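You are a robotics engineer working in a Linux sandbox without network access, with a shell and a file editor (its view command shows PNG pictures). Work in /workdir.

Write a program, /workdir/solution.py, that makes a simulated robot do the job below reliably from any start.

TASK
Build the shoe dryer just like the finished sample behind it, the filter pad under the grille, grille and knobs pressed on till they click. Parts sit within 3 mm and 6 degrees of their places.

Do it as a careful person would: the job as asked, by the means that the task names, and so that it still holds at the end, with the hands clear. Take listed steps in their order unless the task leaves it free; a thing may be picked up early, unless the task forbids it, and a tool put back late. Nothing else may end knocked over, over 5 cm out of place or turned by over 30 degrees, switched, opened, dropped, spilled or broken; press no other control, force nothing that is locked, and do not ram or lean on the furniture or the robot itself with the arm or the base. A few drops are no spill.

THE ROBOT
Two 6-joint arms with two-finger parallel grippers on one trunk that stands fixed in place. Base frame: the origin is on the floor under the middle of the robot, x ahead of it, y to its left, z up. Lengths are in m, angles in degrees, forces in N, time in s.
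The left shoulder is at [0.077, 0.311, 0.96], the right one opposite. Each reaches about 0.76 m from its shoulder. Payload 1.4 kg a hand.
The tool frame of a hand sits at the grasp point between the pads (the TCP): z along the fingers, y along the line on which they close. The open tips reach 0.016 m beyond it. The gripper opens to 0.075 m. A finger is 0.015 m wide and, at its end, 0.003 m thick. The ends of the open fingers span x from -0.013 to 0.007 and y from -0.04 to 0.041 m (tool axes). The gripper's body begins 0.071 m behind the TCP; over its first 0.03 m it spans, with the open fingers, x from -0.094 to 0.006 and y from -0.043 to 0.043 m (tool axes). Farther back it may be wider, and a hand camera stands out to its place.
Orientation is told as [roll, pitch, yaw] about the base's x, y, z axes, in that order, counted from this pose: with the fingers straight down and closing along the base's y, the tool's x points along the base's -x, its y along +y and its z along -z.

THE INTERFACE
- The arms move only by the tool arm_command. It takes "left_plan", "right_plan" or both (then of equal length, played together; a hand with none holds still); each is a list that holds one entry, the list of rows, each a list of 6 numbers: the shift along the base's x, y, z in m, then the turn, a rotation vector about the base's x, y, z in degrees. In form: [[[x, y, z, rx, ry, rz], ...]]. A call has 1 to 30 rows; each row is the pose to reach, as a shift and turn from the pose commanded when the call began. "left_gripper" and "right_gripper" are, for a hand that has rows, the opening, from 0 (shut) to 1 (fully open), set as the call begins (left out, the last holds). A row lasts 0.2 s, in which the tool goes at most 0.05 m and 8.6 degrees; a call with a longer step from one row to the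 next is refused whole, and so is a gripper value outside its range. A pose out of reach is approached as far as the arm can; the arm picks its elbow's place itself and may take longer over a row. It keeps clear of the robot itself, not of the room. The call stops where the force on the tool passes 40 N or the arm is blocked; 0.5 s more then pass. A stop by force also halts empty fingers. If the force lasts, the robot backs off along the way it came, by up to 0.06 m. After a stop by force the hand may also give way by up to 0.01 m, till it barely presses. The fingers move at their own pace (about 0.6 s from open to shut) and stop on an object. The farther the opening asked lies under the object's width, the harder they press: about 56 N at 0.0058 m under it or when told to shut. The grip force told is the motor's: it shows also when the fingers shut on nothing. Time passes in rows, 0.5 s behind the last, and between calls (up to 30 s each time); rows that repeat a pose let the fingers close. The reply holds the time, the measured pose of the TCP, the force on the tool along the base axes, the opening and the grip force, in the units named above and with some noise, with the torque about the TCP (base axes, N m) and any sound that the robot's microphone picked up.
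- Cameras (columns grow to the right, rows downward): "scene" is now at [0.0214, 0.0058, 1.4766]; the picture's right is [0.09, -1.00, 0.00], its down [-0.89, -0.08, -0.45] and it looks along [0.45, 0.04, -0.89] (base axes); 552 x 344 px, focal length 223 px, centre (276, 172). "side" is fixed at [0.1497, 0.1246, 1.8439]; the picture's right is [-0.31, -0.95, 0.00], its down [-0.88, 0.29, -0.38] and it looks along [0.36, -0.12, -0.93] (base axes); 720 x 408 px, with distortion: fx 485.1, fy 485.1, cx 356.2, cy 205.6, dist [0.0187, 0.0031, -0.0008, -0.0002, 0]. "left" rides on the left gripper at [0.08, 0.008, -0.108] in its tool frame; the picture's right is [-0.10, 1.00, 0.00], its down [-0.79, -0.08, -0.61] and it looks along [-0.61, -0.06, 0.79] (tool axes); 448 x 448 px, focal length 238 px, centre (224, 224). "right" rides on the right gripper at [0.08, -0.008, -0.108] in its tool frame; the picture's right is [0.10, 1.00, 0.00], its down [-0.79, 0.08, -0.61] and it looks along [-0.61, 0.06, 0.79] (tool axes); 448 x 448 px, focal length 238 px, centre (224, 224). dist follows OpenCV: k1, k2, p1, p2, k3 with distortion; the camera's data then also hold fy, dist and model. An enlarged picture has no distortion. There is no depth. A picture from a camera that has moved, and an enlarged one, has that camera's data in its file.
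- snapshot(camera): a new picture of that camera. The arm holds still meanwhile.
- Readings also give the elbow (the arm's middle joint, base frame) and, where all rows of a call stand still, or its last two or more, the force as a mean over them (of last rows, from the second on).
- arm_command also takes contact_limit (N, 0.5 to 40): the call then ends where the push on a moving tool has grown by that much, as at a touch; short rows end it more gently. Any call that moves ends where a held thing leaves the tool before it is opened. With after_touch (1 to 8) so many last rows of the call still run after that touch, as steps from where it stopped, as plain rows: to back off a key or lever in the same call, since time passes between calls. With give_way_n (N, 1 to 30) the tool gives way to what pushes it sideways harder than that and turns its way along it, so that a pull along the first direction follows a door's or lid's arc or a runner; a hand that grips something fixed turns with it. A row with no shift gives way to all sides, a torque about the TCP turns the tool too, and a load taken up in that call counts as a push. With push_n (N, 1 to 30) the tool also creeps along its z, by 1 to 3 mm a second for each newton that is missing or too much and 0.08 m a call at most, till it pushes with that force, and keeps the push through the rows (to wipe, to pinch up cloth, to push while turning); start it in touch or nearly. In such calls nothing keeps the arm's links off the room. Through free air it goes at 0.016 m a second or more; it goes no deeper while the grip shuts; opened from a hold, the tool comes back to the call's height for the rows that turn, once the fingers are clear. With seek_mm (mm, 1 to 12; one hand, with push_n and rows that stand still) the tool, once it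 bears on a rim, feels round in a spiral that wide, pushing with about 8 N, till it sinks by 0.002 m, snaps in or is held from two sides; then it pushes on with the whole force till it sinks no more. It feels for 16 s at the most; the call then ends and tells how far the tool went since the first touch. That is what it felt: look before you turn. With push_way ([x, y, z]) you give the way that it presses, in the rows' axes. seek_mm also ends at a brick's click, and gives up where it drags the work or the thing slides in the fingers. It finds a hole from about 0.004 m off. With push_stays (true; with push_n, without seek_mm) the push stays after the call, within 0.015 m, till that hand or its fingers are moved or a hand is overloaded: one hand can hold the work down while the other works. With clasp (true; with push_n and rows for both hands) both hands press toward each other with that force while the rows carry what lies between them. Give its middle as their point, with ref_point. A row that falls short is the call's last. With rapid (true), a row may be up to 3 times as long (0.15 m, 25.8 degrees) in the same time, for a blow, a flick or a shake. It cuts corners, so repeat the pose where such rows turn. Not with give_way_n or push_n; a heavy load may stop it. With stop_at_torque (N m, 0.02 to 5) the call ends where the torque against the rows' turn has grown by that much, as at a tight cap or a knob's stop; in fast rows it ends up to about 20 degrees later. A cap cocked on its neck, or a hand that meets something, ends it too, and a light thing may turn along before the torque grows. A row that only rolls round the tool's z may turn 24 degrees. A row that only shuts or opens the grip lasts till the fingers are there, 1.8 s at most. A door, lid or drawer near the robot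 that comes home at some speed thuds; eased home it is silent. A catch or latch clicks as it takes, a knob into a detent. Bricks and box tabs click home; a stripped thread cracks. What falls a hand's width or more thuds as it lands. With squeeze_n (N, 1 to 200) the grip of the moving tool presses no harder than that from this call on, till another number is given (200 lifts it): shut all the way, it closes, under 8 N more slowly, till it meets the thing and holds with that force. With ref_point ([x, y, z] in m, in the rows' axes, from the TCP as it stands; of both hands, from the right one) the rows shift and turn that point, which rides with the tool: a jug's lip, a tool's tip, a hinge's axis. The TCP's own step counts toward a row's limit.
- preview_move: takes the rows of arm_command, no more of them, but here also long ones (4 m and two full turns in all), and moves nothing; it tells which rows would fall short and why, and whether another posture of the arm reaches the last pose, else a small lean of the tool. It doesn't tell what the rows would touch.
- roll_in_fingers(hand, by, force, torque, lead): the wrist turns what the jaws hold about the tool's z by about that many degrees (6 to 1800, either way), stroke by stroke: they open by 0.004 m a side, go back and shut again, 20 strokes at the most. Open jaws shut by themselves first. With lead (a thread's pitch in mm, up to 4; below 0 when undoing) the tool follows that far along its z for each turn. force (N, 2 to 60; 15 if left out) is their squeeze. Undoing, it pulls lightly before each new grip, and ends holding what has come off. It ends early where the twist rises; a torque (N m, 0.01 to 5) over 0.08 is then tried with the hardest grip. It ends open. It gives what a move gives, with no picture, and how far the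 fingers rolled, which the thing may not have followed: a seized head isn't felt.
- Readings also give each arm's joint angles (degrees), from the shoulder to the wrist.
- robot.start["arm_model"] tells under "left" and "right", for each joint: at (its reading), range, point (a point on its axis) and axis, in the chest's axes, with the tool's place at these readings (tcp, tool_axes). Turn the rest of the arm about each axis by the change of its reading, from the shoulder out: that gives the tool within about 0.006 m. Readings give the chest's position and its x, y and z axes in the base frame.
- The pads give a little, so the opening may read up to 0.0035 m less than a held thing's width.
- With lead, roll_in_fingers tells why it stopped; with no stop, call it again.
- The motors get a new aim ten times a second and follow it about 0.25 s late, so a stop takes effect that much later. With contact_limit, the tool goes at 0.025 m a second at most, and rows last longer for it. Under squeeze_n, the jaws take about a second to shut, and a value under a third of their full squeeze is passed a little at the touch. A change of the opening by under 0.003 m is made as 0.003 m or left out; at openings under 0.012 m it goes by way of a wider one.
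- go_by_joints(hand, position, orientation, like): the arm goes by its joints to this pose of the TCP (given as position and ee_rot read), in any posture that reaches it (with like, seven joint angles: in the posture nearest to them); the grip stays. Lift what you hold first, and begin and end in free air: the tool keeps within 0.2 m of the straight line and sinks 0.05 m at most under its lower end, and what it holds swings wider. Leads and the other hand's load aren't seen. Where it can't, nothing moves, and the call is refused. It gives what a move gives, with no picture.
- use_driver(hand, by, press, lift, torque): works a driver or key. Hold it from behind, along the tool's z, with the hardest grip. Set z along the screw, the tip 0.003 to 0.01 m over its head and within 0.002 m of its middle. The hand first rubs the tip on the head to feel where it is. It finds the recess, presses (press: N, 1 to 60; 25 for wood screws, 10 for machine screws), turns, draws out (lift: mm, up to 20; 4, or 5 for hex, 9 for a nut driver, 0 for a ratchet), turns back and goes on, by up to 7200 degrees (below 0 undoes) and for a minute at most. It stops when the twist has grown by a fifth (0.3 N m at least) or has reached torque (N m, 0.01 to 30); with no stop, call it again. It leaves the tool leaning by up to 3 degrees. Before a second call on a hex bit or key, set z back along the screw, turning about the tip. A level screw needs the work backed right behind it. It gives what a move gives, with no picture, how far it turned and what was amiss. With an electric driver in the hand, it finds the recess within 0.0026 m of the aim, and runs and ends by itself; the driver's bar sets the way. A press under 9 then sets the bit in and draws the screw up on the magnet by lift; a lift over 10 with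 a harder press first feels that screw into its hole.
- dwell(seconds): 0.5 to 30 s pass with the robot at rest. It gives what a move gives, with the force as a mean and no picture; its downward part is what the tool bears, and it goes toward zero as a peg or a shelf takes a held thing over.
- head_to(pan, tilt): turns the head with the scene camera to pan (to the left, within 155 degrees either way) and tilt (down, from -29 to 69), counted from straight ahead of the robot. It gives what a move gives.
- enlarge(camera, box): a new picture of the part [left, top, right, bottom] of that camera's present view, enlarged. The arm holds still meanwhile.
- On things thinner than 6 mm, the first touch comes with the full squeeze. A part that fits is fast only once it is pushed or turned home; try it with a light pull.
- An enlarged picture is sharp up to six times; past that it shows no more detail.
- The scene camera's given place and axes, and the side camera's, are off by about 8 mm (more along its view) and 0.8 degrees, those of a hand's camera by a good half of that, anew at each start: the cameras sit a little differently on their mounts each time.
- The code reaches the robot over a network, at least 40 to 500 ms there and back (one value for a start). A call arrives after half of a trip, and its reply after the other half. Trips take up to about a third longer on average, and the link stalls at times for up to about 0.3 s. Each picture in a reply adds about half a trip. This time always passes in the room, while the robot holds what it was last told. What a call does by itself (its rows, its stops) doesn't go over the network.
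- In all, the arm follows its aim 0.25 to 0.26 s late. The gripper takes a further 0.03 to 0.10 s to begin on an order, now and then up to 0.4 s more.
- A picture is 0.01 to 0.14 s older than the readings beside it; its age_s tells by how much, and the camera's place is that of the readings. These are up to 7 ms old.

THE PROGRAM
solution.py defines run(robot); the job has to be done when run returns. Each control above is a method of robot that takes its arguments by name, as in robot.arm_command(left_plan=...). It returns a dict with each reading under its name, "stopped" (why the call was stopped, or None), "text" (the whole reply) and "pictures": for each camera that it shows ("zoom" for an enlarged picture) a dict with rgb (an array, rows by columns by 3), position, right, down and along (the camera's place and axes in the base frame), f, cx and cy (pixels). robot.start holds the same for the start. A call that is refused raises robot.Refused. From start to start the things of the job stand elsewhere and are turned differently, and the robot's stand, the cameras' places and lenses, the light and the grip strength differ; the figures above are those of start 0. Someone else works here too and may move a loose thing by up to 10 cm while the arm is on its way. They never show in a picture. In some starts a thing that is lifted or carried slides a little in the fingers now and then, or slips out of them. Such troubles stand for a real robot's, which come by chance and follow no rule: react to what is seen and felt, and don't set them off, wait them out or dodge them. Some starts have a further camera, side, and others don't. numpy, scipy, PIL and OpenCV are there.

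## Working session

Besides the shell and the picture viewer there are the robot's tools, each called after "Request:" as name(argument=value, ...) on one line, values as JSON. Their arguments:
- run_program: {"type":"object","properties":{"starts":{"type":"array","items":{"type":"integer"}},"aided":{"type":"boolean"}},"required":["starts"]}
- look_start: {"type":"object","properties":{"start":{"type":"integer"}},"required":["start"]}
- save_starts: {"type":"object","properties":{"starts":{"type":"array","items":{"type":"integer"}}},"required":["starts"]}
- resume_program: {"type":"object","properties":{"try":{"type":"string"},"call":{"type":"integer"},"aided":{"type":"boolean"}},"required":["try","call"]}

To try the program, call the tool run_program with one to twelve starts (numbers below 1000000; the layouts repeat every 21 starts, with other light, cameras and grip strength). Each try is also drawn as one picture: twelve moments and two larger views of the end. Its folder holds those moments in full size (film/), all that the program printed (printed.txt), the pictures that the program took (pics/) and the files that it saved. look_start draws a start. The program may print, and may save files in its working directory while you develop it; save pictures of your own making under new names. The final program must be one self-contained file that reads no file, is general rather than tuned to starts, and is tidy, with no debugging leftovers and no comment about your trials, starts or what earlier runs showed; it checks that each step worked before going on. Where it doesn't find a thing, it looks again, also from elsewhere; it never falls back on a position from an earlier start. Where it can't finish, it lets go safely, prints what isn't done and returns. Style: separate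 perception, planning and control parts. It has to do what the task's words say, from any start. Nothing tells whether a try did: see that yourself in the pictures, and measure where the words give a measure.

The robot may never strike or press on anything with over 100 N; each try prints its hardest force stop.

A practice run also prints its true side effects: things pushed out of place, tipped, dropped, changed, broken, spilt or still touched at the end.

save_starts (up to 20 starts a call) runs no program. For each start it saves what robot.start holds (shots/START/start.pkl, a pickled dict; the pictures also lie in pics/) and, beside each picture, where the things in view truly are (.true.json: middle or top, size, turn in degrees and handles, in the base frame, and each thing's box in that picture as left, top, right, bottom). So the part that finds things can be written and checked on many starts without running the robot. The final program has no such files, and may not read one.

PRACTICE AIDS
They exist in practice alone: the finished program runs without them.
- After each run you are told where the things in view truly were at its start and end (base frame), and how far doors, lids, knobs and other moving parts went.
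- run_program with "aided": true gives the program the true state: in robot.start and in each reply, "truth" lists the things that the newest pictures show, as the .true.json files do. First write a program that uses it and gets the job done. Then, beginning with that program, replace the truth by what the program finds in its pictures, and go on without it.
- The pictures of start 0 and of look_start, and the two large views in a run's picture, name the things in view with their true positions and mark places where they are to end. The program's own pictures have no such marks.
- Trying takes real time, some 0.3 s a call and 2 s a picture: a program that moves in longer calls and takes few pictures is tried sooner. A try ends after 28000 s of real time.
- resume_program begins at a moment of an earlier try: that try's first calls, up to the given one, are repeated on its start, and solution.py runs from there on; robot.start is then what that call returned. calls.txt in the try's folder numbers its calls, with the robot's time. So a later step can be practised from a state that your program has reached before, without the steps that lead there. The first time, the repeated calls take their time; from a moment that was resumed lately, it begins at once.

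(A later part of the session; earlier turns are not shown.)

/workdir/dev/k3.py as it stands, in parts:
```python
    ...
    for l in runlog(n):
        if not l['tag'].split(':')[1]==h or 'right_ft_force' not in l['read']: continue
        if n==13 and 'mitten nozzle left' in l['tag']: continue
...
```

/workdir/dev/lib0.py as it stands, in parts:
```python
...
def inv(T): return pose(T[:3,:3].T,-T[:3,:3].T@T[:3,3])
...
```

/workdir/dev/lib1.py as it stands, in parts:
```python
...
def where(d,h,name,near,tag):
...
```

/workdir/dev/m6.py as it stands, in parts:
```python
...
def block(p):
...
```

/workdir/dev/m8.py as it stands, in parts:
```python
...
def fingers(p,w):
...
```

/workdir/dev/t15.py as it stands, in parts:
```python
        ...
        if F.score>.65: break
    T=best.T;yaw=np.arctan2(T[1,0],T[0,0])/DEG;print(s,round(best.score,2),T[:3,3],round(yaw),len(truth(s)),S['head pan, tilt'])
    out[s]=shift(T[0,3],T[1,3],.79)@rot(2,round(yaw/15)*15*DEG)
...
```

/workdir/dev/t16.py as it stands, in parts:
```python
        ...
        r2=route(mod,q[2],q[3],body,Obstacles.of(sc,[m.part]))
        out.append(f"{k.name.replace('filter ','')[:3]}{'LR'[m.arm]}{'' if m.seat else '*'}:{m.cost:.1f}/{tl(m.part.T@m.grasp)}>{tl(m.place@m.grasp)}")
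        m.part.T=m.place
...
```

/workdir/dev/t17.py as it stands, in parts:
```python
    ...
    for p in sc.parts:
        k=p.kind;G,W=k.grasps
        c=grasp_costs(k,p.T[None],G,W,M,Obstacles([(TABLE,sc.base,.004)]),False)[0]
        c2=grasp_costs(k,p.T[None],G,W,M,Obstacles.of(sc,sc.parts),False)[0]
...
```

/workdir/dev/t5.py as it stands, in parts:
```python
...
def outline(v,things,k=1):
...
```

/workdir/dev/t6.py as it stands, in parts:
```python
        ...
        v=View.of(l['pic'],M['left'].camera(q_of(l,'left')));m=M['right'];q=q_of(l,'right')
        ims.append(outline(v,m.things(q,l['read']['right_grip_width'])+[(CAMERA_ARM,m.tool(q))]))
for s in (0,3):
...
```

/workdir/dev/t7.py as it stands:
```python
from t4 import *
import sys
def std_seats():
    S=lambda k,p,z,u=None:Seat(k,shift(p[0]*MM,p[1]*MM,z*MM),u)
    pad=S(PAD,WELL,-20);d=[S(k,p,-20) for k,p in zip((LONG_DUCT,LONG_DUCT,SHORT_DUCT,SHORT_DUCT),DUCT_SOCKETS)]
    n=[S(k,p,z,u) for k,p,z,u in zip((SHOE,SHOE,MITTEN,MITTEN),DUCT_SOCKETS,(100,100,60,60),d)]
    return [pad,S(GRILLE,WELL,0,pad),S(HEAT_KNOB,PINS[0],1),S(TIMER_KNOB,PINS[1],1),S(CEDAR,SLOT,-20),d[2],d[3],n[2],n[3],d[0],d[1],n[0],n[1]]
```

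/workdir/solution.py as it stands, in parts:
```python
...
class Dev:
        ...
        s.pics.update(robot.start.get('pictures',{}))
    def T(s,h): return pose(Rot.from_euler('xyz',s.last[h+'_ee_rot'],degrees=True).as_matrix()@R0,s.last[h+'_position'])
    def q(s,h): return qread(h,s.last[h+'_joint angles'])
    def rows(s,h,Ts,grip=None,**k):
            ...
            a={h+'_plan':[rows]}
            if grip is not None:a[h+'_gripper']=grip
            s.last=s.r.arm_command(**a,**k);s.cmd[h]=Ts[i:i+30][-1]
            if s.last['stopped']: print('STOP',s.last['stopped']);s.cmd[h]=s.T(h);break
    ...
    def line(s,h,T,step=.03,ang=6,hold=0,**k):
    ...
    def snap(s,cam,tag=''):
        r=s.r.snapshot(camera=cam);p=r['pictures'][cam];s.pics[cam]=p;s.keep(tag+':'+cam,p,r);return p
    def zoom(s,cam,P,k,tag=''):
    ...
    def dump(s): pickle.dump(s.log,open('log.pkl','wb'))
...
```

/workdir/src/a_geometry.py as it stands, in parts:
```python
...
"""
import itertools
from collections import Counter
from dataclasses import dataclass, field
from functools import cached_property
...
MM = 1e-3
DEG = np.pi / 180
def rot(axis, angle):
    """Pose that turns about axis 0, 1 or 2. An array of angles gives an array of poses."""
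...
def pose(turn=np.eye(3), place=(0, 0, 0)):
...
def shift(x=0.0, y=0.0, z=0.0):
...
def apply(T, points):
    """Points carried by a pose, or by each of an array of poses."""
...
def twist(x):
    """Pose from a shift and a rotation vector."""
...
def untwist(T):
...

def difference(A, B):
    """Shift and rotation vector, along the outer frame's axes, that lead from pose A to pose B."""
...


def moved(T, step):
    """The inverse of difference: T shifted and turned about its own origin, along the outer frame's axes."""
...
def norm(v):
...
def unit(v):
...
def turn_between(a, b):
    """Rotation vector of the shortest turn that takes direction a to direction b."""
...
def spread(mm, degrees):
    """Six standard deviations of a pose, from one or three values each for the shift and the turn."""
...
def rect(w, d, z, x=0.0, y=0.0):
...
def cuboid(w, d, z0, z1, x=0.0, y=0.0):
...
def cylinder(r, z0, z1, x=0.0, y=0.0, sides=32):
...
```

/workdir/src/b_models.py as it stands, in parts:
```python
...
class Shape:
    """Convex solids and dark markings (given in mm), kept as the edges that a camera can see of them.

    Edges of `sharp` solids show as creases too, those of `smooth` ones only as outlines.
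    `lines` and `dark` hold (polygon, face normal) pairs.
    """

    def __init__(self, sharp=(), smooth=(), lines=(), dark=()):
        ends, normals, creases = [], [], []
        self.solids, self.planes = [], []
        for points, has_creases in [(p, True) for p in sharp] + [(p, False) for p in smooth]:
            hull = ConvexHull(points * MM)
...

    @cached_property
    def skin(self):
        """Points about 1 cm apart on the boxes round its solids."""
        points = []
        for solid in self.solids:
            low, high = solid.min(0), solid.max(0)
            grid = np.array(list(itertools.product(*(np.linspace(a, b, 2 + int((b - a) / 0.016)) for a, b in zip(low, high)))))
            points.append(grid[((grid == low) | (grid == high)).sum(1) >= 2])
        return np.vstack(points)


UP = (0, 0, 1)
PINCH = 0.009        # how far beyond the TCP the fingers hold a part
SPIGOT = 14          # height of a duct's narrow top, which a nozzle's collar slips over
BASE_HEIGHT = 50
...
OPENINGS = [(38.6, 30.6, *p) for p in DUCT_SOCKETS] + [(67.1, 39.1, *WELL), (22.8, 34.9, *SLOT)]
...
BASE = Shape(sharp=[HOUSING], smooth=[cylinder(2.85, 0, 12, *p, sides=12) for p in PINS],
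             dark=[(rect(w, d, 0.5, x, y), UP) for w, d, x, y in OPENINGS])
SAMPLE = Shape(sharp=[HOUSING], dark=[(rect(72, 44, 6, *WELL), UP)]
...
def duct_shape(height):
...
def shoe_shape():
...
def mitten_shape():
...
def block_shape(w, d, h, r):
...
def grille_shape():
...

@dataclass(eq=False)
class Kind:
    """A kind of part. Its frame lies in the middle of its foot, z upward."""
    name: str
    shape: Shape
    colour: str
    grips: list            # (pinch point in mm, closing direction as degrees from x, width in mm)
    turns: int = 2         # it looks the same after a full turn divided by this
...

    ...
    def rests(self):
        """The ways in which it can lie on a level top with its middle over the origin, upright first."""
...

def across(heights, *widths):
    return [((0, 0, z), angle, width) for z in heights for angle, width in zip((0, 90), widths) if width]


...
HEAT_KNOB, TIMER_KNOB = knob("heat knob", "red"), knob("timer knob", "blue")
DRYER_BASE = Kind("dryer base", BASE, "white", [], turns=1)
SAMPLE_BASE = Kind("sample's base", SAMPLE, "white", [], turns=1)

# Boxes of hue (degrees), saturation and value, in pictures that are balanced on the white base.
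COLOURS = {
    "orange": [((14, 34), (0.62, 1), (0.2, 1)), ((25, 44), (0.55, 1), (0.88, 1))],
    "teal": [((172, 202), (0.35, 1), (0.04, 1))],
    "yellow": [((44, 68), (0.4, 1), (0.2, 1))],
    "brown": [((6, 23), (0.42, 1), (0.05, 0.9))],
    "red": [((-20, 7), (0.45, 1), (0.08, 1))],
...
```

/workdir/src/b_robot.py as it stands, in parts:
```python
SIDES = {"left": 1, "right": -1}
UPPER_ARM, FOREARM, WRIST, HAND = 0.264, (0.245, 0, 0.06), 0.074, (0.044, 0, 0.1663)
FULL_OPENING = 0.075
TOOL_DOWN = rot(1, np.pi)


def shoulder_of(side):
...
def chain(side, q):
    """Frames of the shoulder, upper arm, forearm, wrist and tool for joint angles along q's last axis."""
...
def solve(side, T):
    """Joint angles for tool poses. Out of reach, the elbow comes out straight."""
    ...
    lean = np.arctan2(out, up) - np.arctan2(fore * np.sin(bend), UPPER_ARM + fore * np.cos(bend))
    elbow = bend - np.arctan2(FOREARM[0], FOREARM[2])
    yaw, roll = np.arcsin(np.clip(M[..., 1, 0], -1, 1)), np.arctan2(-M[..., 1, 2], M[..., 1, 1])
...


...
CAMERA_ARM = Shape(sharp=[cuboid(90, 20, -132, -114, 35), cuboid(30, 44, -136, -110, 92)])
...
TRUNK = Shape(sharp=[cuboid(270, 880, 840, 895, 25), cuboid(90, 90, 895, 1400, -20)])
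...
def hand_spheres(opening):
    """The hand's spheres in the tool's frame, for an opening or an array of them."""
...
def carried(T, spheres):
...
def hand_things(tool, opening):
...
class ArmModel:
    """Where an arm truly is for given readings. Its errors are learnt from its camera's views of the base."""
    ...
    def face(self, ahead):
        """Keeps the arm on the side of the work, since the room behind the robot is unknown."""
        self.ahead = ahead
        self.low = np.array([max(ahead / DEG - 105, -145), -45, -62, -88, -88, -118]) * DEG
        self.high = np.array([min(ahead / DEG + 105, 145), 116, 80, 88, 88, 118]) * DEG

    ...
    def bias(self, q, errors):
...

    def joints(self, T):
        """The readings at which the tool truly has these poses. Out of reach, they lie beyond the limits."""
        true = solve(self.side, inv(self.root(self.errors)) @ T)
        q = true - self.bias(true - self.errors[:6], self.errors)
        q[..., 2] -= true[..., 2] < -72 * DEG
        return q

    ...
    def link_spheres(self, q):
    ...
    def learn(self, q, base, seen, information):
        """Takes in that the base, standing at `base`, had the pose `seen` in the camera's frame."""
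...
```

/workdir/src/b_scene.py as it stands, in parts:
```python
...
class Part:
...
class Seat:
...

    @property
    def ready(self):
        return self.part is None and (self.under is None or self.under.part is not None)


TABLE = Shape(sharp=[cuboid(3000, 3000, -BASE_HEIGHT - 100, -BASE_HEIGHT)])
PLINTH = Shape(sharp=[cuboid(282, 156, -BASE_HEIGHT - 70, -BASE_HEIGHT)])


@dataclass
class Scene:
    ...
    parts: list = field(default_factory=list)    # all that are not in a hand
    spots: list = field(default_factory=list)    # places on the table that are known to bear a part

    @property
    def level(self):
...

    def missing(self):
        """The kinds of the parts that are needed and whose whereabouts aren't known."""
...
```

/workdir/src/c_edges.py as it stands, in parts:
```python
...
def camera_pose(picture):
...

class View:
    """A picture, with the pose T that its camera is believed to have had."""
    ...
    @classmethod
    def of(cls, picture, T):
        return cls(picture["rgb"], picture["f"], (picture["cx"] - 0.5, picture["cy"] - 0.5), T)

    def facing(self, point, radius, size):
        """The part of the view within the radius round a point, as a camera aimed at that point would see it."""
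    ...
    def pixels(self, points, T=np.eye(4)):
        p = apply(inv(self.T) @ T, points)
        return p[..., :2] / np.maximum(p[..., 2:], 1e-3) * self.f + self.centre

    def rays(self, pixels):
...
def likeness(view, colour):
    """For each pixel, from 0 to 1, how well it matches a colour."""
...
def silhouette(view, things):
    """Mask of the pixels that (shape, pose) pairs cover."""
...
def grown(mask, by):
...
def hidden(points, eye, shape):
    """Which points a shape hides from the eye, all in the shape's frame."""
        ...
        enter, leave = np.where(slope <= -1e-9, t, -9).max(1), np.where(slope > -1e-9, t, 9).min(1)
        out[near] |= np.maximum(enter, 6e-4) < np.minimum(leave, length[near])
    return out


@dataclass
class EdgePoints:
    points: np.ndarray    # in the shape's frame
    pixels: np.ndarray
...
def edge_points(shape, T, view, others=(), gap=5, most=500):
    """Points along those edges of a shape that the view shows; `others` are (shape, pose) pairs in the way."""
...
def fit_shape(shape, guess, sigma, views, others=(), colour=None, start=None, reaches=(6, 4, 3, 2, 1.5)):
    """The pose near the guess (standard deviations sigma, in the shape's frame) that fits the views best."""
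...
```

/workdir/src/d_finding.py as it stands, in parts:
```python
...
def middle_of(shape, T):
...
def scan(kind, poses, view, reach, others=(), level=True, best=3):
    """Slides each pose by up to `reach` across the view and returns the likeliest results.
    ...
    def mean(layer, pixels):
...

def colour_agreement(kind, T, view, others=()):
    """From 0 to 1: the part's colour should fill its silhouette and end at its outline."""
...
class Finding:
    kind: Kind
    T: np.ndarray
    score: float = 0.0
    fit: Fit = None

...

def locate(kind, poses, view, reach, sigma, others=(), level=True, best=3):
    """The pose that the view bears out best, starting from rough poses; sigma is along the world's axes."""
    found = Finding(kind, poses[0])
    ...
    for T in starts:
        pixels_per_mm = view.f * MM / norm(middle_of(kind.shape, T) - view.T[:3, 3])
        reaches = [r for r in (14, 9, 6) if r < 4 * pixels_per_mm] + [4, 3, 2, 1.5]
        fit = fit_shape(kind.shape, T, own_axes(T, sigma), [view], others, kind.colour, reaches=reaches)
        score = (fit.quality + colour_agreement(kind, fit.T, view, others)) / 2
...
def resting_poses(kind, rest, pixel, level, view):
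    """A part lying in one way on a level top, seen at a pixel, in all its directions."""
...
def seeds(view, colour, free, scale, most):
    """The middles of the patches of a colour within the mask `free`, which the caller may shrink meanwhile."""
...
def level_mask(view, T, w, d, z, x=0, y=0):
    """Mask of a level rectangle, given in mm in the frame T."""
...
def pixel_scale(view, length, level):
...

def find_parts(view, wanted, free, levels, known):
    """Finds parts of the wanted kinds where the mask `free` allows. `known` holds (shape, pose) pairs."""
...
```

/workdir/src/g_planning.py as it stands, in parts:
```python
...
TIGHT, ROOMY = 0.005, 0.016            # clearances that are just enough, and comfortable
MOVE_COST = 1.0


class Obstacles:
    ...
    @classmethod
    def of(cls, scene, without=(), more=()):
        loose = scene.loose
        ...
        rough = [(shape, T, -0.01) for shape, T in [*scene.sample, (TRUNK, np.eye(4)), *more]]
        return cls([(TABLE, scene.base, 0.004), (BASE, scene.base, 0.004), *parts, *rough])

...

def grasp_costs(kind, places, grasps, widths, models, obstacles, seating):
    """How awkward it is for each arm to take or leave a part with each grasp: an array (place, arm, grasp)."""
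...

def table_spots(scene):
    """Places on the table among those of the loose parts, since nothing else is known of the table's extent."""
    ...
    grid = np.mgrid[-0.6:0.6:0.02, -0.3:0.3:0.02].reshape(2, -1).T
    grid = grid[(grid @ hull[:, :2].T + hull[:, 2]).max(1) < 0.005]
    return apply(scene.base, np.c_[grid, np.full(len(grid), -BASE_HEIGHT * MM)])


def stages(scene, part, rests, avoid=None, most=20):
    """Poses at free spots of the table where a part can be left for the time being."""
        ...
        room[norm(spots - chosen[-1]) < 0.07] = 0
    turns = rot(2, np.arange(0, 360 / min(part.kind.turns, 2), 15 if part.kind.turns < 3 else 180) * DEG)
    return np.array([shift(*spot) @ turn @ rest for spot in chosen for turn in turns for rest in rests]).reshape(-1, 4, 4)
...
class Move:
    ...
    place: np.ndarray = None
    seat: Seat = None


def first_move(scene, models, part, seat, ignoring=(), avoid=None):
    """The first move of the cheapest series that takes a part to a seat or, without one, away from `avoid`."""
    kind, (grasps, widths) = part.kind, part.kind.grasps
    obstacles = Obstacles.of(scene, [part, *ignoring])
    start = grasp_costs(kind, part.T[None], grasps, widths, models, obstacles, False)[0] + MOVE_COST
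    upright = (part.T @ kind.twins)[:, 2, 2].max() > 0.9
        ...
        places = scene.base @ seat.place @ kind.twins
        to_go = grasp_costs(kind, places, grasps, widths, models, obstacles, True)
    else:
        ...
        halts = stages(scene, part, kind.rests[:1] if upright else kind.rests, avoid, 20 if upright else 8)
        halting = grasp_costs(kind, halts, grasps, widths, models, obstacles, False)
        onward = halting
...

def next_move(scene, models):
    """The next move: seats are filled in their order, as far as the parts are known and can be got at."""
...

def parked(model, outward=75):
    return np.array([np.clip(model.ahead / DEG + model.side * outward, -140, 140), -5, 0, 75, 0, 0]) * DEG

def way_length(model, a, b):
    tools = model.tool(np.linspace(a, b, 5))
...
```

```bash
cd /workdir && python3 - <<'E'
p='/workdir/src/b_models.py';s=open(p).read()
s=s.replace("    grips: list            # (pinch point in mm, closing direction as degrees from x, width in mm)","    grips: list            # (closing axis, width in mm, pinch point in mm, cost)")
a=s.index('    @cached_property\n    def grasps');b=s.index('    @cached_property\n    def rests')
s=s[:a]+'''    @cached_property
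    def grasps(self):
        """All tool poses on it, in its own frame, with its width between the fingers and the cost of each."""
        tilts, grips = rot(1, np.arange(0, 360, 5) * DEG) @ shift(z=-PINCH), {}
        for (axis, width, point, cost), twin, side in itertools.product(self.grips, self.twins, (0, np.pi)):
            hand = twin @ shift(*np.array(point) * MM) @ rot(2, side + (axis == "x") * np.pi / 2)
            grips[tuple(hand[:3, [1, 3]].ravel().round(4) + 0.0)] = hand @ tilts, width * MM, cost
        tools, widths, costs = zip(*grips.values())
        return np.concatenate(tools), np.repeat(widths, len(tilts)), np.repeat(costs, len(tilts))

'''+s[b:]
a=s.index('def across');b=s.index('DRYER_BASE =')
s=s[:a]+'''def across(x, y, z, cost=0.0):
    return [("x", x, (0, 0, z), cost), ("y", y, (0, 0, z), cost)]


def duct(name, height, best):
    grips = across(32, 24, best) + across(32, 24, height - 21, 0.25) + across(26, 18, height - 7, 0.9)
    return Kind(name, duct_shape(height), "grey", grips, entry=0.02)


def knob(name, colour):
    shape = Shape(sharp=[cylinder(13.6, 0, 18)], dark=[(cylinder(4, 0, 0, sides=12)[:12], (0, 0, -1))])
    return Kind(name, shape, colour, [("x", 27.6, (0, 0, 12.5), 0)], turns=24, entry=0.011, clicks=True)


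LONG_DUCT, SHORT_DUCT = duct("long duct", 134, 86), duct("short duct", 94, 58)
SHOE = Kind("shoe nozzle", shoe_shape(), "orange",
            [("x", 34, (0, -3, 31), 0), ("y", 47, (0, -10.5, 36), 0.1), ("x", 34, (0, -25, 38), 0.8),
             ("x", 34, (0, 5, 38), 0.8), ("y", 47, (9, -10.5, 37), 0.9), ("y", 47, (-9, -10.5, 37), 0.9)],
            turns=1, entry=0.014)
SHOE_REVERSED = shift(y=-0.022) @ rot(2, np.pi)   # from above, it looks nearly the same like this
MITTEN = Kind("mitten nozzle", mitten_shape(), "teal",
              across(42, 22, 36) + [("x", 39, (0, 0, 47), 0.8), ("y", 22, (0, 0, 51), 0.6), ("y", 22, (12, 0, 46), 0.8)],
              entry=0.014)
PAD = Kind("filter pad", block_shape(60, 31.9, 18.1, 2.5), "yellow", across(60, 32, 16) + [("y", 32, (18, 0, 16), 1.2)],
           flips=True, entry=0.02, drop=0.014, squeeze=8)
CEDAR = Kind("cedar block", block_shape(16, 27.9, 45, 1.6), "brown",
             across(16, 28, 35) + across(16, 28, 42, 0.7) + [("x", 16, (0, 7, 41), 0.9)], flips=True, entry=0.02)
GRILLE = Kind("filter grille", grille_shape(), "grey",
              [("y", 44, (0, 0, 11), 0), ("x", 72, (0, 0, 11), 1.2), ("y", 44, (22, 0, 11), 1.6)], entry=0.002, clicks=True)
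HEAT_KNOB, TIMER_KNOB = knob("heat knob", "red"), knob("timer knob", "blue")
'''+s[b:]
open(p,'w').write(s)

p='/workdir/src/g_planning.py';s=open(p).read()
a=s.index('def grasp_costs');b=s.index('def table_spots')
s=s[:a]+'''def grasp_costs(kind, places, models, obstacles, seating=False, grasps=None):
    """How awkward it is for each arm to take or leave a part with each grasp: an array (place, arm, grasp)."""
    grasps, widths, own = grasps or kind.grasps
    costs = np.full((len(places), len(models), len(grasps)), np.inf)
    tools = (shift(z=kind.drop * seating) @ places)[:, None] @ grasps
    p, g = np.nonzero((tools[..., 2, 2] < -np.cos(76 * DEG)) & (abs(tools[..., 2, 1]) < 0.35))
    slack = np.array([model.slack(model.joints(tools[p, g])) for model in models])
    p, g = p[slack.max(0) > 0], g[slack.max(0) > 0]
    lift = LIFT + (kind.entry - kind.drop) * seating
    press = 0.05 if kind.clicks and seating else 0.005
    keys = np.stack([tools[p, g], shift(z=lift) @ tools[p, g], backed_off(kind, places[p], tools[p, g]),
                     shift(z=-press) @ tools[p, g]])
    slack = np.array([model.slack(model.joints(keys)).min(0) for model in models])

    hand = hand_spheres(opening_for(widths[g], RELEASE_GAP if seating else PICK_GAP))
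    gaps = obstacles.gaps(carried(keys[0], hand), ROOMY)
    keep = (slack.max(0) > DEG) & (gaps.min(1) > TIGHT)
    p, g, keys, slack, hand, gaps = p[keep], g[keep], keys[:, keep], slack[:, keep], hand[keep], gaps[keep]
    for T in (keys[1], keys[2], backed_off(kind, places[p], keys[0], 0.5)):
        gaps = np.minimum(gaps, obstacles.gaps(carried(T, hand), ROOMY))
    palm = carried(grasps[g], hand_spheres(widths[g] + 0.03))
    gaps = np.c_[gaps, Obstacles([(kind.shape, np.eye(4), 0.003)]).gaps(palm, ROOMY)]
    crowding = ((1 - gaps / ROOMY) ** 2).sum(1) * 1.5
    tilt = np.arccos(-keys[0, :, 2, 2].clip(-1, 1))
    cost = crowding + (0.5 if seating else 0.2) * (tilt / (55 * DEG)) ** 3 + own[g] / 2
    for k, model in enumerate(models):
        fits = np.flatnonzero((slack[k] > DEG) & (gaps.min(1) > TIGHT))
        fits = fits[obstacles.gaps(model.link_spheres(model.joints(keys[0, fits])), ROOMY).min(1) > 2 * TIGHT]
        costs[p[fits], k, g[fits]] = cost[fits] + np.maximum(1 - slack[k, fits] / (22 * DEG), 0) ** 2
    return costs


'''+s[b:]
s=s.replace('''    grid = grid[(grid @ hull[:, :2].T + hull[:, 2]).max(1) < 0.005]
''','''    behind = (grid[:, 1] > -0.02) & (abs(grid[:, 0]) < 0.2 + grid[:, 1])
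    grid = grid[((grid @ hull[:, :2].T + hull[:, 2]).max(1) < 0.005) & ~behind]
''')
s=s.replace("kind, (grasps, widths) = part.kind, part.kind.grasps","kind, (grasps, widths, _) = part.kind, part.kind.grasps")
s=s.replace("grasp_costs(kind, part.T[None], grasps, widths, models, obstacles, False)","grasp_costs(kind, part.T[None], models, obstacles)")
s=s.replace("grasp_costs(kind, places, grasps, widths, models, obstacles, True)","grasp_costs(kind, places, models, obstacles, seating=True)")
s=s.replace("grasp_costs(kind, halts, grasps, widths, models, obstacles, False)","grasp_costs(kind, halts, models, obstacles)")
a=s.index('def next_move');b=s.index('def parked')
s=s[:a]+'''def clearing_move(scene, models, part, seat=None, depth=2):
    """A move that takes something out of the way of a part's move."""
    for spot in [part.T[:3, 3]] + ([(scene.base @ seat.place)[:3, 3]] if seat else []):
        near = sorted((other for other in scene.loose if other is not part and norm(other.T[:3, 3] - spot) < 0.22),
                      key=lambda other: norm(other.T[:3, 3] - spot))
        if not (near and first_move(scene, models, part, seat, ignoring=near).part):
            continue
        for other in near:
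            if first_move(scene, models, part, seat, ignoring=[o for o in near if o is not other]).part:
                near = [o for o in near if o is not other]
        for other in near:
            move = first_move(scene, models, other, None, avoid=spot)
            if not move.part and depth > 1:
                move = clearing_move(scene, models, other, depth=depth - 1)
            if move.part:
                return move
    return Move(np.inf)


def rescue_move(scene, models, move):
    """A move that fetches a part which the given move would wall in."""
    now = Obstacles.of(scene, scene.loose)
    then = Obstacles.of(scene, scene.loose, seated=[(move.part.kind.shape, move.place)])
    for part in scene.loose:
        if part is not move.part and norm(part.T[:3, 3] - move.place[:3, 3]) < 0.3:
            before, after = (grasp_costs(part.kind, part.T[None], models, obstacles).min() for obstacles in (now, then))
            if after > before + 0.6:
                rescue = first_move(scene, models, part, None)
                rescue = rescue if rescue.part else clearing_move(scene, models, part)
                if rescue.part:
                    return rescue
    return Move(np.inf)


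def next_move(scene, models):
    """The next move: seats are filled in their order, as far as the parts are known and can be got at."""
    for seat in scene.seats:
        parts = [part for part in scene.loose if part.kind is seat.kind and seat.ready and part.misses < MOST_MISSES]
        moves = (first_move(scene, models, part, seat) for part in parts)
        move = min(moves, key=lambda move: move.cost, default=Move(np.inf))
        for part in parts:
            move = move if move.part else clearing_move(scene, models, part, seat)
        if move.seat:
            rescue = rescue_move(scene, models, move)
            return rescue if rescue.part else move
        if move.part:
            return move
    return None


'''+s[b:]
s=s.replace("MOVE_COST = 1.0\n","MOVE_COST = 1.0\nMOST_MISSES = 6\n")
s=s.replace('''def of(cls, scene, without=(), more=()):''','''def of(cls, scene, without=(), more=(), seated=()):''')
s=s.replace('''        return cls([(TABLE, scene.base, 0.004), (BASE, scene.base, 0.004), *parts, *rough])''','''        parts += [(shape, T, 0.003) for shape, T in seated]
        return cls([(TABLE, scene.base, 0.004), (BASE, scene.base, 0.004), *parts, *rough])''')
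open(p,'w').write(s)
p='/workdir/src/b_robot.py';s=open(p).read()
s=s.replace("-45, -62, -88","-45, -66, -88").replace("true[..., 2] < -72 * DEG","true[..., 2] < -74 * DEG")
open(p,'w').write(s)
E
cd dev; sed -i 's/k=p.kind;G,W=k.grasps/k=p.kind/; s/p.T\[None\],G,W,M,/p.T[None],M,/' t17.py; python3 t17.py
cat > plan_all.sh <<'E'
(OMP_NUM_THREADS=1 timeout 570 python3 t16.py $1 > /tmp/a.txt 2>&1 & OMP_NUM_THREADS=1 timeout 570 python3 t16.py $2 > /tmp/b.txt 2>&1; wait); cat /tmp/a.txt /tmp/b.txt
E
bash plan_all.sh "1 2 3 4 9" "7 11 12 13 14"
```

```text
11 cedar block [ 0.72 -0.08] rel base [0.07 0.16] r 0.693 yaw-az 67 cost free/base/all [0.47  inf  inf]
12 mitten nozzle [0.74 0.13] rel base [-0.23  0.12] r 0.698 yaw-az 148 cost free/base/all [0.74 0.74  inf]
13 cedar block [ 0.71 -0.33] rel base [0.15 0.15] r 0.654 yaw-az 97 cost free/base/all [0.11 0.11  inf]
14 shoe nozzle [ 0.79 -0.23] rel base [0.24 0.17] r 0.735 yaw-az 119 cost free/base/all [inf inf inf]
18 mitten nozzle [0.68 0.22] rel base [-0.33  0.15] r 0.622 yaw-az 23 cost free/base/all [0.08 0.08  inf]
1 13 120s 18 padR:2.7/30>30 griR:1.8/15>15 heaR:1.9/40>40 timR:1.3/0>0 cedR:1.1/10>10 shoR:1.1/30>30 shoR*:2.1/20>20 shoR:1.1/20>20 mitR:1.5/25>25 mitL*:2.3/0>0 mitR:1.3/25>25 lonR:1.2/35>35 lonR*:3.7/70>70 lonR:1.4/30>30 shoR*:2.3/0>0 shoR:1.3/40>40 shoL*:2.4/40>40 shoR:1.2/35>35
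2 13 81s 16 padR:1.5/5>5 shoR*:1.4/40>40 griR:1.8/5>5 heaR:1.5/20>20 timR:1.3/0>0 cedR:1.1/5>5 shoR:1.0/15>15 shoR:1.1/25>25 mitR:1.4/-30>-30 mitR*:3.9/45>45 mitR:1.2/20>20 lonR:1.1/30>30 lonL:1.8/50>50 shoR:1.2/35>35 shoL*:2.1/0>0 shoR:1.1/25>25
3 13 36s 14 padL:1.4/0>0 griL:1.8/10>10 heaL:1.3/0>0 timL:1.5/20>20 cedL:2.1/55>55 shoL*:1.3/35>35 shoL:1.0/20>20 shoL:1.2/30>30 mitL:1.0/15>15 mitL:1.2/35>35 lonL:1.0/10>10 lonL:1.1/20>20 shoL:1.0/15>15 shoL:1.7/0>0
4 13 89s 15 padL:1.5/10>10 griL:1.8/10>10 heaL:1.7/30>30 timR:1.3/0>0 cedR:1.2/25>25 shoL:1.4/45>45 shoR:3.0/55>55 mitR:1.7/35>35 mitL*:2.9/40>40 mitR:1.3/25>25 lonL:1.1/30>30 lonL:1.5/40>40 shoL:1.6/35>35 shoR*:2.3/0>0 shoL:1.3/40>40
9 13 98s 15 padL:1.4/0>0 griL:1.6/0>0 heaL:1.4/-10>-10 timR:1.5/-15>-15 cedR:1.5/35>35 shoL:1.1/30>30 shoR:1.2/35>35 mitL*:2.0/45>45 mitL:1.2/35>35 mitL:1.6/40>40 lonL:1.0/20>20 lonR:3.1/70>70 shoL:1.1/25>25 shoR*:3.7/55>55 shoL:1.1/30>30
7 13 64s 17 padR*:2.9/15>15 padR:1.8/30>30 griR*:4.7/-5>-5 griR:2.5/-35>-35 heaR:2.3/35>35 timR:1.5/20>20 cedR:1.6/45>45 shoR:1.2/35>35 shoR:2.1/35>35 mitR:1.3/40>40 mitR:1.5/40>40 lonR:1.5/50>50 lonL*:2.9/45>45 lonR:1.6/45>45 shoR:1.7/55>55 shoL*:2.5/10>10 shoR:1.5/50>50
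11 13 90s 17 padL:1.7/25>25 griL:2.0/25>25 heaL:1.7/30>30 timR:1.5/15>15 shoR:1.2/35>35 shoL*:2.5/40>40 shoR:1.1/30>30 mitL*:2.3/0>0 mitR:1.3/40>40 mitR*:3.7/40>40 mitR:1.4/35>35 lonL:1.2/35>35 lonR:1.8/50>50 shoL:1.3/40>40 shoR*:2.4/0>0 shoL:1.4/45>45 STUCK ['cedar block']
12 13 48s 16 padR:1.8/30>30 griL:3.6/40>40 heaR:1.8/35>35 timR:1.5/20>20 cedR:1.2/25>25 shoR:1.6/35>35 shoL*:2.2/20>20 shoR:1.2/35>35 mitR:1.3/40>40 mitL*:3.9/60>60 mitR:1.5/40>40 lonR:2.4/65>65 lonR*:2.9/45>45 lonR:1.7/45>45 shoR:1.8/55>55 shoR:1.5/50>50
13 13 64s 16 padR:1.6/15>15 griR:1.8/15>15 heaR:1.3/0>0 timR:1.3/0>0 shoR*:1.0/10>10 cedR:1.5/45>45 shoR:1.1/25>25 shoR:1.0/20>20 mitR:1.2/30>30 mitL*:2.3/10>10 mitR:1.3/25>25 lonR:1.2/35>35 lonR:1.7/45>45 shoR:1.3/40>40 shoL*:2.6/50>50 shoR:1.2/35>35
14 13 59s 16 padR:2.3/50>50 griL:3.3/30>30 heaL:1.9/40>40 timR:1.7/30>30 cedR:1.4/40>40 shoR:1.5/50>50 lonR*:1.0/15>15 shoL*:4.9/60>60 shoR:1.4/45>45 mitR:2.3/55>55 mitL*:2.7/15>15 mitR:1.7/45>45 lonL:1.4/45>45 lonR:2.1/60>60 shoL:1.6/50>50 STUCK ['shoe nozzle']
```

```bash
cd /workdir && python3 - <<'E'
p='/workdir/src/b_models.py';s=open(p).read()
a=s.index('    @cached_property\n    def grasps');b=s.index('    @cached_property\n    def rests')
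s=s[:a]+'''    def tools(self, skews, tilts):
        """Tool poses on it, in its own frame, with its width between the fingers and the cost of each."""
        tilts, grips = rot(1, np.pi + np.array(tilts) * DEG) @ shift(z=-PINCH), {}
        for (axis, width, point, cost), twin, side, skew in itertools.product(self.grips, self.twins, (0, 180), skews):
            hand = twin @ shift(*np.array(point) * MM) @ rot(2, (side + skew + 90 * (axis == "x")) * DEG)
            span = 2 * abs(apply(inv(hand), self.shape.points)[:, 1]).max() if skew else width * MM
            if not skew or span < FULL_OPENING - 0.008:
                grips[tuple(hand[:3, [1, 3]].ravel().round(4) + 0.0)] = hand @ tilts, span, cost + abs(skew) / 20
        tools, widths, costs = zip(*grips.values())
        return np.concatenate(tools), np.repeat(widths, len(tilts)), np.repeat(costs, len(tilts))

    @cached_property
    def grasps(self):
        return self.tools([0], range(0, 360, 5))

    @cached_property
    def skewed_grasps(self):
        """Grasps that aren't square to its faces: only good for fetching it from where no other reaches."""
        return self.tools([-42, -30, -16, 16, 30, 42], range(-70, -15, 3))

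'''+s[b:]
s=s.replace("PINCH = 0.009 ","FULL_OPENING = 0.075\nPINCH = 0.009 ")
open(p,'w').write(s)
p='/workdir/src/b_robot.py';s=open(p).read()
s=s.replace("FULL_OPENING = 0.075\n","")
open(p,'w').write(s)
p='/workdir/src/g_planning.py';s=open(p).read()
a=s.index('def first_move');b=s.index('def clearing_move')
s=s[:a]+'''def first_move(scene, models, part, seat, ignoring=(), avoid=None, skewed=False):
    """The first move of the cheapest series that takes a part to a seat or, without one, to a free spot."""
    kind, obstacles = part.kind, Obstacles.of(scene, [part, *ignoring])
    grasps = kind.skewed_grasps if skewed else kind.grasps
    start = grasp_costs(kind, part.T[None], models, obstacles, grasps)[0] + MOVE_COST
    places, to_go = np.empty((0, 4, 4)), np.empty((0,) + start.shape)
    if seat:
        places = scene.base @ seat.place @ kind.twins
        to_go = grasp_costs(kind, places, models, obstacles, grasps, seating=True)
    if not np.isfinite(start).any() or (seat and not np.isfinite(to_go).any()):
        return Move(np.inf)
    seated = len(places)
    if not seat or (start + to_go).min() > start.min() + to_go.min() + MOVE_COST:
        upright = (part.T @ kind.twins)[:, 2, 2].max() > 0.9
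        halts = stages(scene, part, kind.rests[:1] if upright else kind.rests, avoid, 16 if upright else 8)
        useful = np.isfinite(np.r_[start[None], to_go]).any((0, 1)) | (not upright)
        onward = halting = grasp_costs(kind, halts, models, obstacles, grasps, useful=useful)
        if seat:
            onward = np.full_like(halting, np.inf)
            for _ in range(3):
                held = np.concatenate([to_go, onward]).min(0)
                onward = halting + MOVE_COST + (halting + held).min((1, 2), keepdims=True)
        places, to_go = np.concatenate([places, halts]), np.concatenate([to_go, onward])
    total = start + to_go
    if not np.isfinite(total).any():
        return Move(np.inf)
    p, arm, g = np.unravel_index(total.argmin(), total.shape)
    return Move(total.min(), part, arm, grasps[0][g], grasps[1][g], places[p], seat if p < seated else None, skewed)


'''+s[b:]
s=s.replace("    seat: Seat = None\n\n\ndef first_move","    seat: Seat = None\n    skewed: bool = False\n\n\ndef first_move")
s=s.replace("def grasp_costs(kind, places, models, obstacles, seating=False, grasps=None):","def grasp_costs(kind, places, models, obstacles, grasps, seating=False, useful=True):")
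s=s.replace("grasps, widths, own = grasps or kind.grasps","grasps, widths, own = grasps")
s=s.replace("(abs(tools[..., 2, 1]) < 0.35))","(abs(tools[..., 2, 1]) < 0.35) & useful)")
s=s.replace("before, after = (grasp_costs(part.kind, part.T[None], models, obstacles).min() for obstacles in (now, then))","before, after = (grasp_costs(part.kind, part.T[None], models, obstacles, part.kind.grasps).min()\n                             for obstacles in (now, then))")
s=s.replace('''            move = move if move.part else clearing_move(scene, models, part, seat)
''','''            move = move if move.part else clearing_move(scene, models, part, seat)
            if not move.part and not first_move(scene, models, part, None).part:
                move = first_move(scene, models, part, None, skewed=True)
''')
s=s.replace("def stages(scene, part, rests, avoid=None, most=20):","def stages(scene, part, rests, avoid, most):")
open(p,'w').write(s)
E
cd dev; sed -i "s/{'' if m.seat else '\*'}/{'' if m.seat else '*'}{'~' if m.skewed else ''}/" t16.py; bash plan_all.sh "11 1 5 8" "14 7 12 17"
```

```text
11 13 28s 18 padL:1.7/25>25 griL:2.0/25>25 heaL:1.7/30>30 timR:1.5/15>15 cedR*~:3.6/55>55 cedL:1.3/30>30 shoR:1.2/35>35 shoL*:2.5/40>40 shoR:1.1/30>30 mitL*:2.3/0>0 mitR:1.3/40>40 mitR*:3.7/40>40 mitR:1.4/35>35 lonL:1.2/35>35 lonR:1.8/50>50 shoL:1.3/40>40 shoR*:2.4/0>0 shoL:1.4/45>45
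1 13 31s 18 padR:2.7/30>30 griR:1.8/15>15 heaR:1.9/40>40 timR:1.3/0>0 cedR:1.1/10>10 shoR:1.1/30>30 shoR*:2.1/20>20 shoR:1.1/20>20 mitR:1.5/25>25 mitL*:2.3/0>0 mitR:1.3/25>25 lonR:1.2/35>35 lonR*:3.7/70>70 lonR:1.4/30>30 shoR*:2.3/0>0 shoR:1.3/40>40 shoL*:2.4/40>40 shoR:1.2/35>35
5 13 21s 18 padR:1.7/25>25 griR:2.1/30>30 heaL:1.9/40>40 timR:1.3/0>0 cedR:1.1/15>15 shoR:1.1/30>30 shoL*:2.1/20>20 shoR:1.1/25>25 mitR:1.2/35>35 mitL*:2.4/25>25 mitR:1.3/30>30 lonR*:2.3/20>20 lonL:1.3/40>40 lonL*:3.3/60>60 lonR:1.5/40>40 shoL:1.4/45>45 shoR*:2.4/0>0 shoR:1.4/40>40
8 13 25s 15 padR:1.5/10>10 griR:1.6/0>0 heaR:1.3/0>0 timR:1.3/0>0 cedR:1.4/35>35 shoR:1.0/10>10 shoR:1.2/20>20 mitR:1.0/15>15 mitR:1.2/15>15 lonR:1.1/30>30 lonL*:2.7/55>55 lonR:1.3/15>15 shoR:1.1/30>30 shoR*:2.0/-10>-10 shoR:1.0/20>20
14 13 25s 18 padR:2.3/50>50 griL:3.3/30>30 heaL:1.9/40>40 timR:1.7/30>30 cedR:1.4/40>40 shoR:1.5/50>50 lonR*:1.0/15>15 shoL*:4.9/60>60 shoR:1.4/45>45 mitR:2.3/55>55 mitL*:2.7/15>15 mitR:1.7/45>45 lonL:1.4/45>45 lonR:2.1/60>60 shoL:1.6/50>50 shoR*~:3.5/58>58 shoL*:2.7/0>0 shoL:1.7/55>55
7 13 20s 17 padR*:2.9/15>15 padR:1.8/30>30 griR*:4.7/-5>-5 griR:2.5/-35>-35 heaR:2.3/35>35 timR:1.5/20>20 cedR:1.6/45>45 shoR:1.2/35>35 shoR:2.1/35>35 mitR:1.3/40>40 mitR:1.5/40>40 lonR:1.5/50>50 lonL*:2.9/45>45 lonR:1.6/45>45 shoR:1.7/55>55 shoL*:2.5/10>10 shoR:1.5/50>50
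12 13 12s 16 padR:1.8/30>30 griL:3.6/40>40 heaR:1.8/35>35 timR:1.5/20>20 cedR:1.2/25>25 shoR:1.6/35>35 shoL*:2.2/20>20 shoR:1.2/35>35 mitR:1.3/40>40 mitL*:3.9/60>60 mitR:1.5/40>40 lonR:2.4/65>65 lonR*:2.9/45>45 lonR:1.7/45>45 shoR:1.8/55>55 shoR:1.5/50>50
17 13 37s 15 padL:1.5/0>0 griL:1.6/0>0 heaL:1.4/0>0 timR:1.4/-5>-5 cedR:1.3/30>30 shoL:1.1/25>25 shoR:1.1/30>30 mitL:1.1/30>30 mitR:1.4/35>35 lonL:1.8/40>40 lonR:1.9/55>55 shoL*:2.1/0>0 shoL:1.1/25>25 shoR*:2.1/5>5 shoL:1.1/25>25
```

```bash
cd /workdir && python3 - <<'E'
p='/workdir/src/b_models.py';s=open(p).read()
s=s.replace('''    `lines` and `dark` hold (polygon, face normal) pairs.
    """

    def __init__(self, sharp=(), smooth=(), lines=(), dark=()):''','''    `lines` and `dark` hold (polygon, face normal) pairs, `pits` the (width, depth, x, y) of holes in the plane z = 0.
    """

    def __init__(self, sharp=(), smooth=(), lines=(), dark=(), pits=()):''')
s=s.replace("        self.solids, self.planes = [], []\n","        self.solids, self.planes, self.pits = [], [], np.reshape(pits, (-1, 4)) * MM\n")
s=s.replace("dark=[(rect(w, d, 0.5, x, y), UP) for w, d, x, y in OPENINGS])","dark=[(rect(w, d, 0.5, x, y), UP) for w, d, x, y in OPENINGS], pits=np.array(OPENINGS) - [4, 4, 0, 0])")
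open(p,'w').write(s)
p='/workdir/src/c_edges.py';s=open(p).read()
s=s.replace('''        out[near] |= np.maximum(enter, 6e-4) < np.minimum(leave, length[near])
    return out
''','''        out[near] |= np.maximum(enter, 6e-4) < np.minimum(leave, length[near])
    if len(shape.pits):
        at_rim = points[:, :2] - way[:, :2] * points[:, 2:] / np.maximum(way[:, 2:], 1e-3)
        within = [(abs(p[:, None] - shape.pits[:, 2:]) < shape.pits[:, :2] / 2).all(2) for p in (at_rim, points[:, :2])]
        out &= ~((within[0] & within[1]).any(1) & (points[:, 2] < 0))
    return out
''')
s=s.replace('''class View:''','''def project(camera, f, centre, points):
    p = apply(inv(camera), points)
    return p[..., :2] / np.maximum(p[..., 2:], 1e-3) * f + centre


class View:''')
s=s.replace('''        p = apply(inv(self.T) @ T, points)
        return p[..., :2] / np.maximum(p[..., 2:], 1e-3) * self.f + self.centre
''','''        return project(inv(T) @ self.T, self.f, self.centre, points)
''')
s=s.replace('''    def of(cls, picture, T):
        return cls(picture["rgb"], picture["f"], (picture["cx"] - 0.5, picture["cy"] - 0.5), T)''','''    def of(cls, picture, T, gains=1.0):
        rgb = np.clip(picture["rgb"] * gains, 0, 255).astype(np.uint8)
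        return cls(rgb, picture["f"], (picture["cx"] - 0.5, picture["cy"] - 0.5), T)''')
open(p,'w').write(s)

p='/workdir/src/d_finding.py';s=open(p).read()
a=s.index('def colour_agreement');b=s.index('@dataclass\nclass Finding')
s=s[:a]+'''def bare_pixels(shape, T, view, others):
    """Masks of a shape's silhouette, and of what the other things leave visible of it."""
    own = silhouette(view, [(shape, T)])
    nearer = [(s, X) for s, X in others if hidden(apply(inv(X) @ T, shape.skin), (inv(X) @ view.T)[:3, 3], s).any()]
    bare = own & view.shown & ~grown(silhouette(view, [thing for thing in nearer if thing[0] is not BASE]), 1)
    for _, X in (thing for thing in nearer if thing[0] is BASE):
        above = apply(inv(X) @ T, shape.points)
        if abs(above[:, :2].mean(0) / BASE.high[:2]).max() < 1:
            above[:, 2] = np.maximum(above[:, 2], -0.003)
            bare &= cv2.fillConvexPoly(np.zeros_like(own), cv2.convexHull(view.pixels(above, X).astype(np.int32)), 1)
        else:
            bare &= ~silhouette(view, [(BASE, X)])
    return own, bare


def window_on(shape, T, view):
    return view.facing(middle_of(shape, T), 1.25 * shape.radius + 5 * MM, 128)


def visible_share(shape, T, view, others):
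    own, bare = bare_pixels(shape, T, window_on(shape, T, view), others)
    return bare.sum() / max(own.sum(), 1)


def colour_agreement(kind, T, view, others=()):
    """From 0 to 1: the part's colour should fill its silhouette and end at its outline."""
    window = window_on(kind.shape, T, view)
    own, bare = bare_pixels(kind.shape, T, window, others)
    inside = (grown(own, -2) & bare) > 0
    around = (grown(own, 6) & ~grown(own, 2) & window.shown & ~grown(silhouette(window, others), 1)) > 0
    colour = likeness(window, kind.colour)
    if inside.sum() <= 0.12 * own.sum():
        return 0.0
    return float(colour[inside].mean() * (1 - (colour[around].mean() if around.any() else 0)))


'''+s[b:]
s=s.replace('''def locate(kind, poses, view, reach, sigma, others=(), level=True, best=3):
    """The pose that the view bears out best, starting from rough poses; sigma is along the world's axes."""''','''def reaches_for(view, T, slack):
    """How far to look for edges, round by round, when they may be off by the length `slack`."""
    pixels = slack * view.f / norm(T[:3, 3] - view.T[:3, 3])
    return [r for r in (20, 14, 9, 6) if r < pixels] + [4, 3, 2, 1.5]


def locate(kind, poses, view, reach, sigma, others=(), level=True, best=3):
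    """The pose that the view bears out best, starting from rough poses; sigma is along the world's axes."""''')
s=s.replace('''        pixels_per_mm = view.f * MM / norm(middle_of(kind.shape, T) - view.T[:3, 3])
        reaches = [r for r in (14, 9, 6) if r < 4 * pixels_per_mm] + [4, 3, 2, 1.5]
''','''        reaches = reaches_for(view, T, max(4 * MM, kind.shape.radius / 12))
''')
open(p,'w').write(s)
E
cat > src/e_eyes.py <<'E'
# ======================================================================================================
# Perception: the cameras and what they tell about the scene
# ======================================================================================================


class Link:
    """The robot and its latest readings."""

    def __init__(self, robot):
        self.robot, self.reply = robot, robot.start

    def call(self, control, **arguments):
        self.reply = {**self.reply, **getattr(self.robot, control)(**arguments)}
        return self.reply

    def tool(self, hand):
        turn = Rotation.from_euler("xyz", self.reply[hand + "_ee_rot"], degrees=True).as_matrix()
        return pose(turn, self.reply[hand + "_position"]) @ TOOL_DOWN

    def joints(self, hand):
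        return solve(SIDES[hand], self.tool(hand))

    def opening(self, hand):
        return self.reply[hand + "_grip_width"]


class Camera:
    """Gives views that are balanced on the white base. `correct` turns a told camera pose into the believed one."""

    def __init__(self, link, name, told, correct):
        picture = link.robot.start["pictures"][name]
        self.link, self.name, self.told, self.correct = link, name, told, correct
        self.f, self.centre = picture["f"], np.array([picture["cx"], picture["cy"]])
        self.size, self.gains = np.array(picture["rgb"].shape[1::-1]), np.ones(3, np.float32)

    def view(self, picture):
        return View.of(picture, self.correct(camera_pose(picture)), self.gains)

    def whole(self):
        return self.view(self.link.call("snapshot", camera=self.name)["pictures"][self.name])

    def part(self, corner, span):
        corner = np.clip(corner, 0, self.size - span)
        box = [float(v) for v in np.r_[corner, np.minimum(corner + span, self.size)]]
        return self.view(self.link.call("enlarge", camera=self.name, box=box)["pictures"]["zoom"])

    def bounds(self, points):
        pixels = project(self.correct(self.told()), self.f, self.centre, points).clip(0, self.size)
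        return (pixels.min(0) + pixels.max(0)) / 2, np.ptp(pixels, axis=0)

    def close(self, shape, T, margin):
        """An enlarged view of a shape and a margin round it."""
        points = apply(T, shape.skin)[:, None] + margin * np.vstack([np.eye(3), -np.eye(3)])
        middle, extent = self.bounds(points.reshape(-1, 3))
        span = max((extent / self.size).max(), 1 / 6) * self.size
        return self.whole() if span[0] > 0.9 * self.size[0] else self.part(middle - span / 2, span)

    def mosaic(self, points, zoom=3):
        """Enlarged views that cover the points, joined into one."""
        middle, extent = self.bounds(points)
        span = self.size / zoom
        counts = np.clip(np.ceil(extent / span - 0.05), 1, zoom).astype(int)
        first = np.round(np.clip(middle - counts * span / 2, 0, self.size - counts * span) * zoom) / zoom
        rows = [[self.part(first + span * [i, j], span) for i in range(counts[0])] for j in range(counts[1])]
        rgb = np.vstack([np.hstack([tile.rgb for tile in row]) for row in rows])
        return View(rgb, rows[0][0].f, rows[0][0].centre, rows[0][0].T)

    def balance(self, view, base, others):
        top = view.image[(level_mask(view, base, 240, 114, 0) & ~grown(silhouette(view, others), 3)) > 0]
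        top = top[(top.max(1) < 247) & (top.min(1) > 110)]
        if len(top) > 500:
            white = np.median(top, axis=0) / self.gains
            self.gains = (white.mean() / white).astype(np.float32)


class Eyes:
    """Keeps the scene up to date. The head camera's first view of the base fixes the world's frame."""

    def __init__(self, link):
        self.link, self.scene, self.phantoms = link, None, []
        self.head_pose, self.head_error = camera_pose(link.robot.start["pictures"]["scene"]), np.eye(4)
        self.head = Camera(link, "scene", lambda: self.head_pose, lambda told: told @ self.head_error)
        self.models, self.cameras = {}, {}
        for hand, side in SIDES.items():
            lens = inv(link.tool(hand)) @ camera_pose(link.robot.start["pictures"][hand])
            model = self.models[hand] = ArmModel(side, lens, link.reply["head pan, tilt"][0] * DEG)
            self.cameras[hand] = Camera(link, hand, lambda hand=hand, lens=lens: link.tool(hand) @ lens,
                                        lambda told, model=model: model.camera(solve(model.side, told @ inv(model.lens))))

    def arm_things(self, hand):
        model, q = self.models[hand], self.link.joints(hand)
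        return model.things(q, self.link.opening(hand)) + [(CAMERA_ARM, model.tool(q))]

    def robot_things(self):
        return [(TRUNK, np.eye(4))] + [thing for hand in SIDES for thing in self.arm_things(hand)]

    def own_fingers(self, hand, view):
        return hand_things(view.T @ inv(self.models[hand].mount), self.link.opening(hand))

    def aim_head(self, pan, tilt):
        self.link.call("head_to", pan=float(pan), tilt=float(np.clip(tilt, -29, 69)))
        self.head_pose = self.head.whole().T @ inv(self.head_error)

    def discover(self):
        """Finds the base and reads the sample. Tells whether both were seen."""
        view = self.head.whole()
        view = View(cv2.resize(view.rgb, None, fx=2, fy=2, interpolation=cv2.INTER_CUBIC), 2 * view.f, 2 * view.centre + 0.5, view.T)
        rough = find_base(view, self.robot_things())
        if rough.score < 0.55:
            return False
        x, y, z = (rough.T @ shift(y=0.04))[:3, 3] - view.T[:3, 3]
        self.aim_head(np.arctan2(y, x) / DEG, np.arctan2(-z, np.hypot(x, y)) / DEG)
        others = self.robot_things()
        view = self.head.close(BASE, rough.T, 0.03)
        base = locate(DRYER_BASE, [rough.T], view, 0.03, spread(20, [1, 1, 3]), others)
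        if base.score < 0.55:
            return False
        self.head.balance(view, base.T, others)
        level = moved(base.T, np.r_[0, 0, 0, turn_between(base.T[:3, 2], UP)])
        self.head_error = inv(self.head_pose) @ level @ inv(base.T) @ view.T
        sample = find_sample(self.head.mosaic(apply(level, cuboid(0.5, 0.25, 0, 0.1, y=0.3))), level, others)
        if sample.score < 0.5:
            return False
        seats = read_sample(self.head.close(FINISHED, sample.T, 0.005), sample.T, others)
        things = [(PLINTH, sample.T), (BASE, sample.T)] + [(seat.kind.shape, sample.T @ seat.place) for seat in seats]
        self.scene = Scene(level, things, seats)
        for model in self.models.values():
            model.face(np.arctan2(level[1, 1], level[0, 1]))
        return True

    def survey(self):
        """Checks the base and all known parts with the head camera, and looks for the parts that are missing."""
        scene, robot = self.scene, self.robot_things()
        view = self.head.mosaic(apply(scene.base, np.vstack([WORK_AREA, cuboid(0.8, 0.36, -0.05, 0.09)])))
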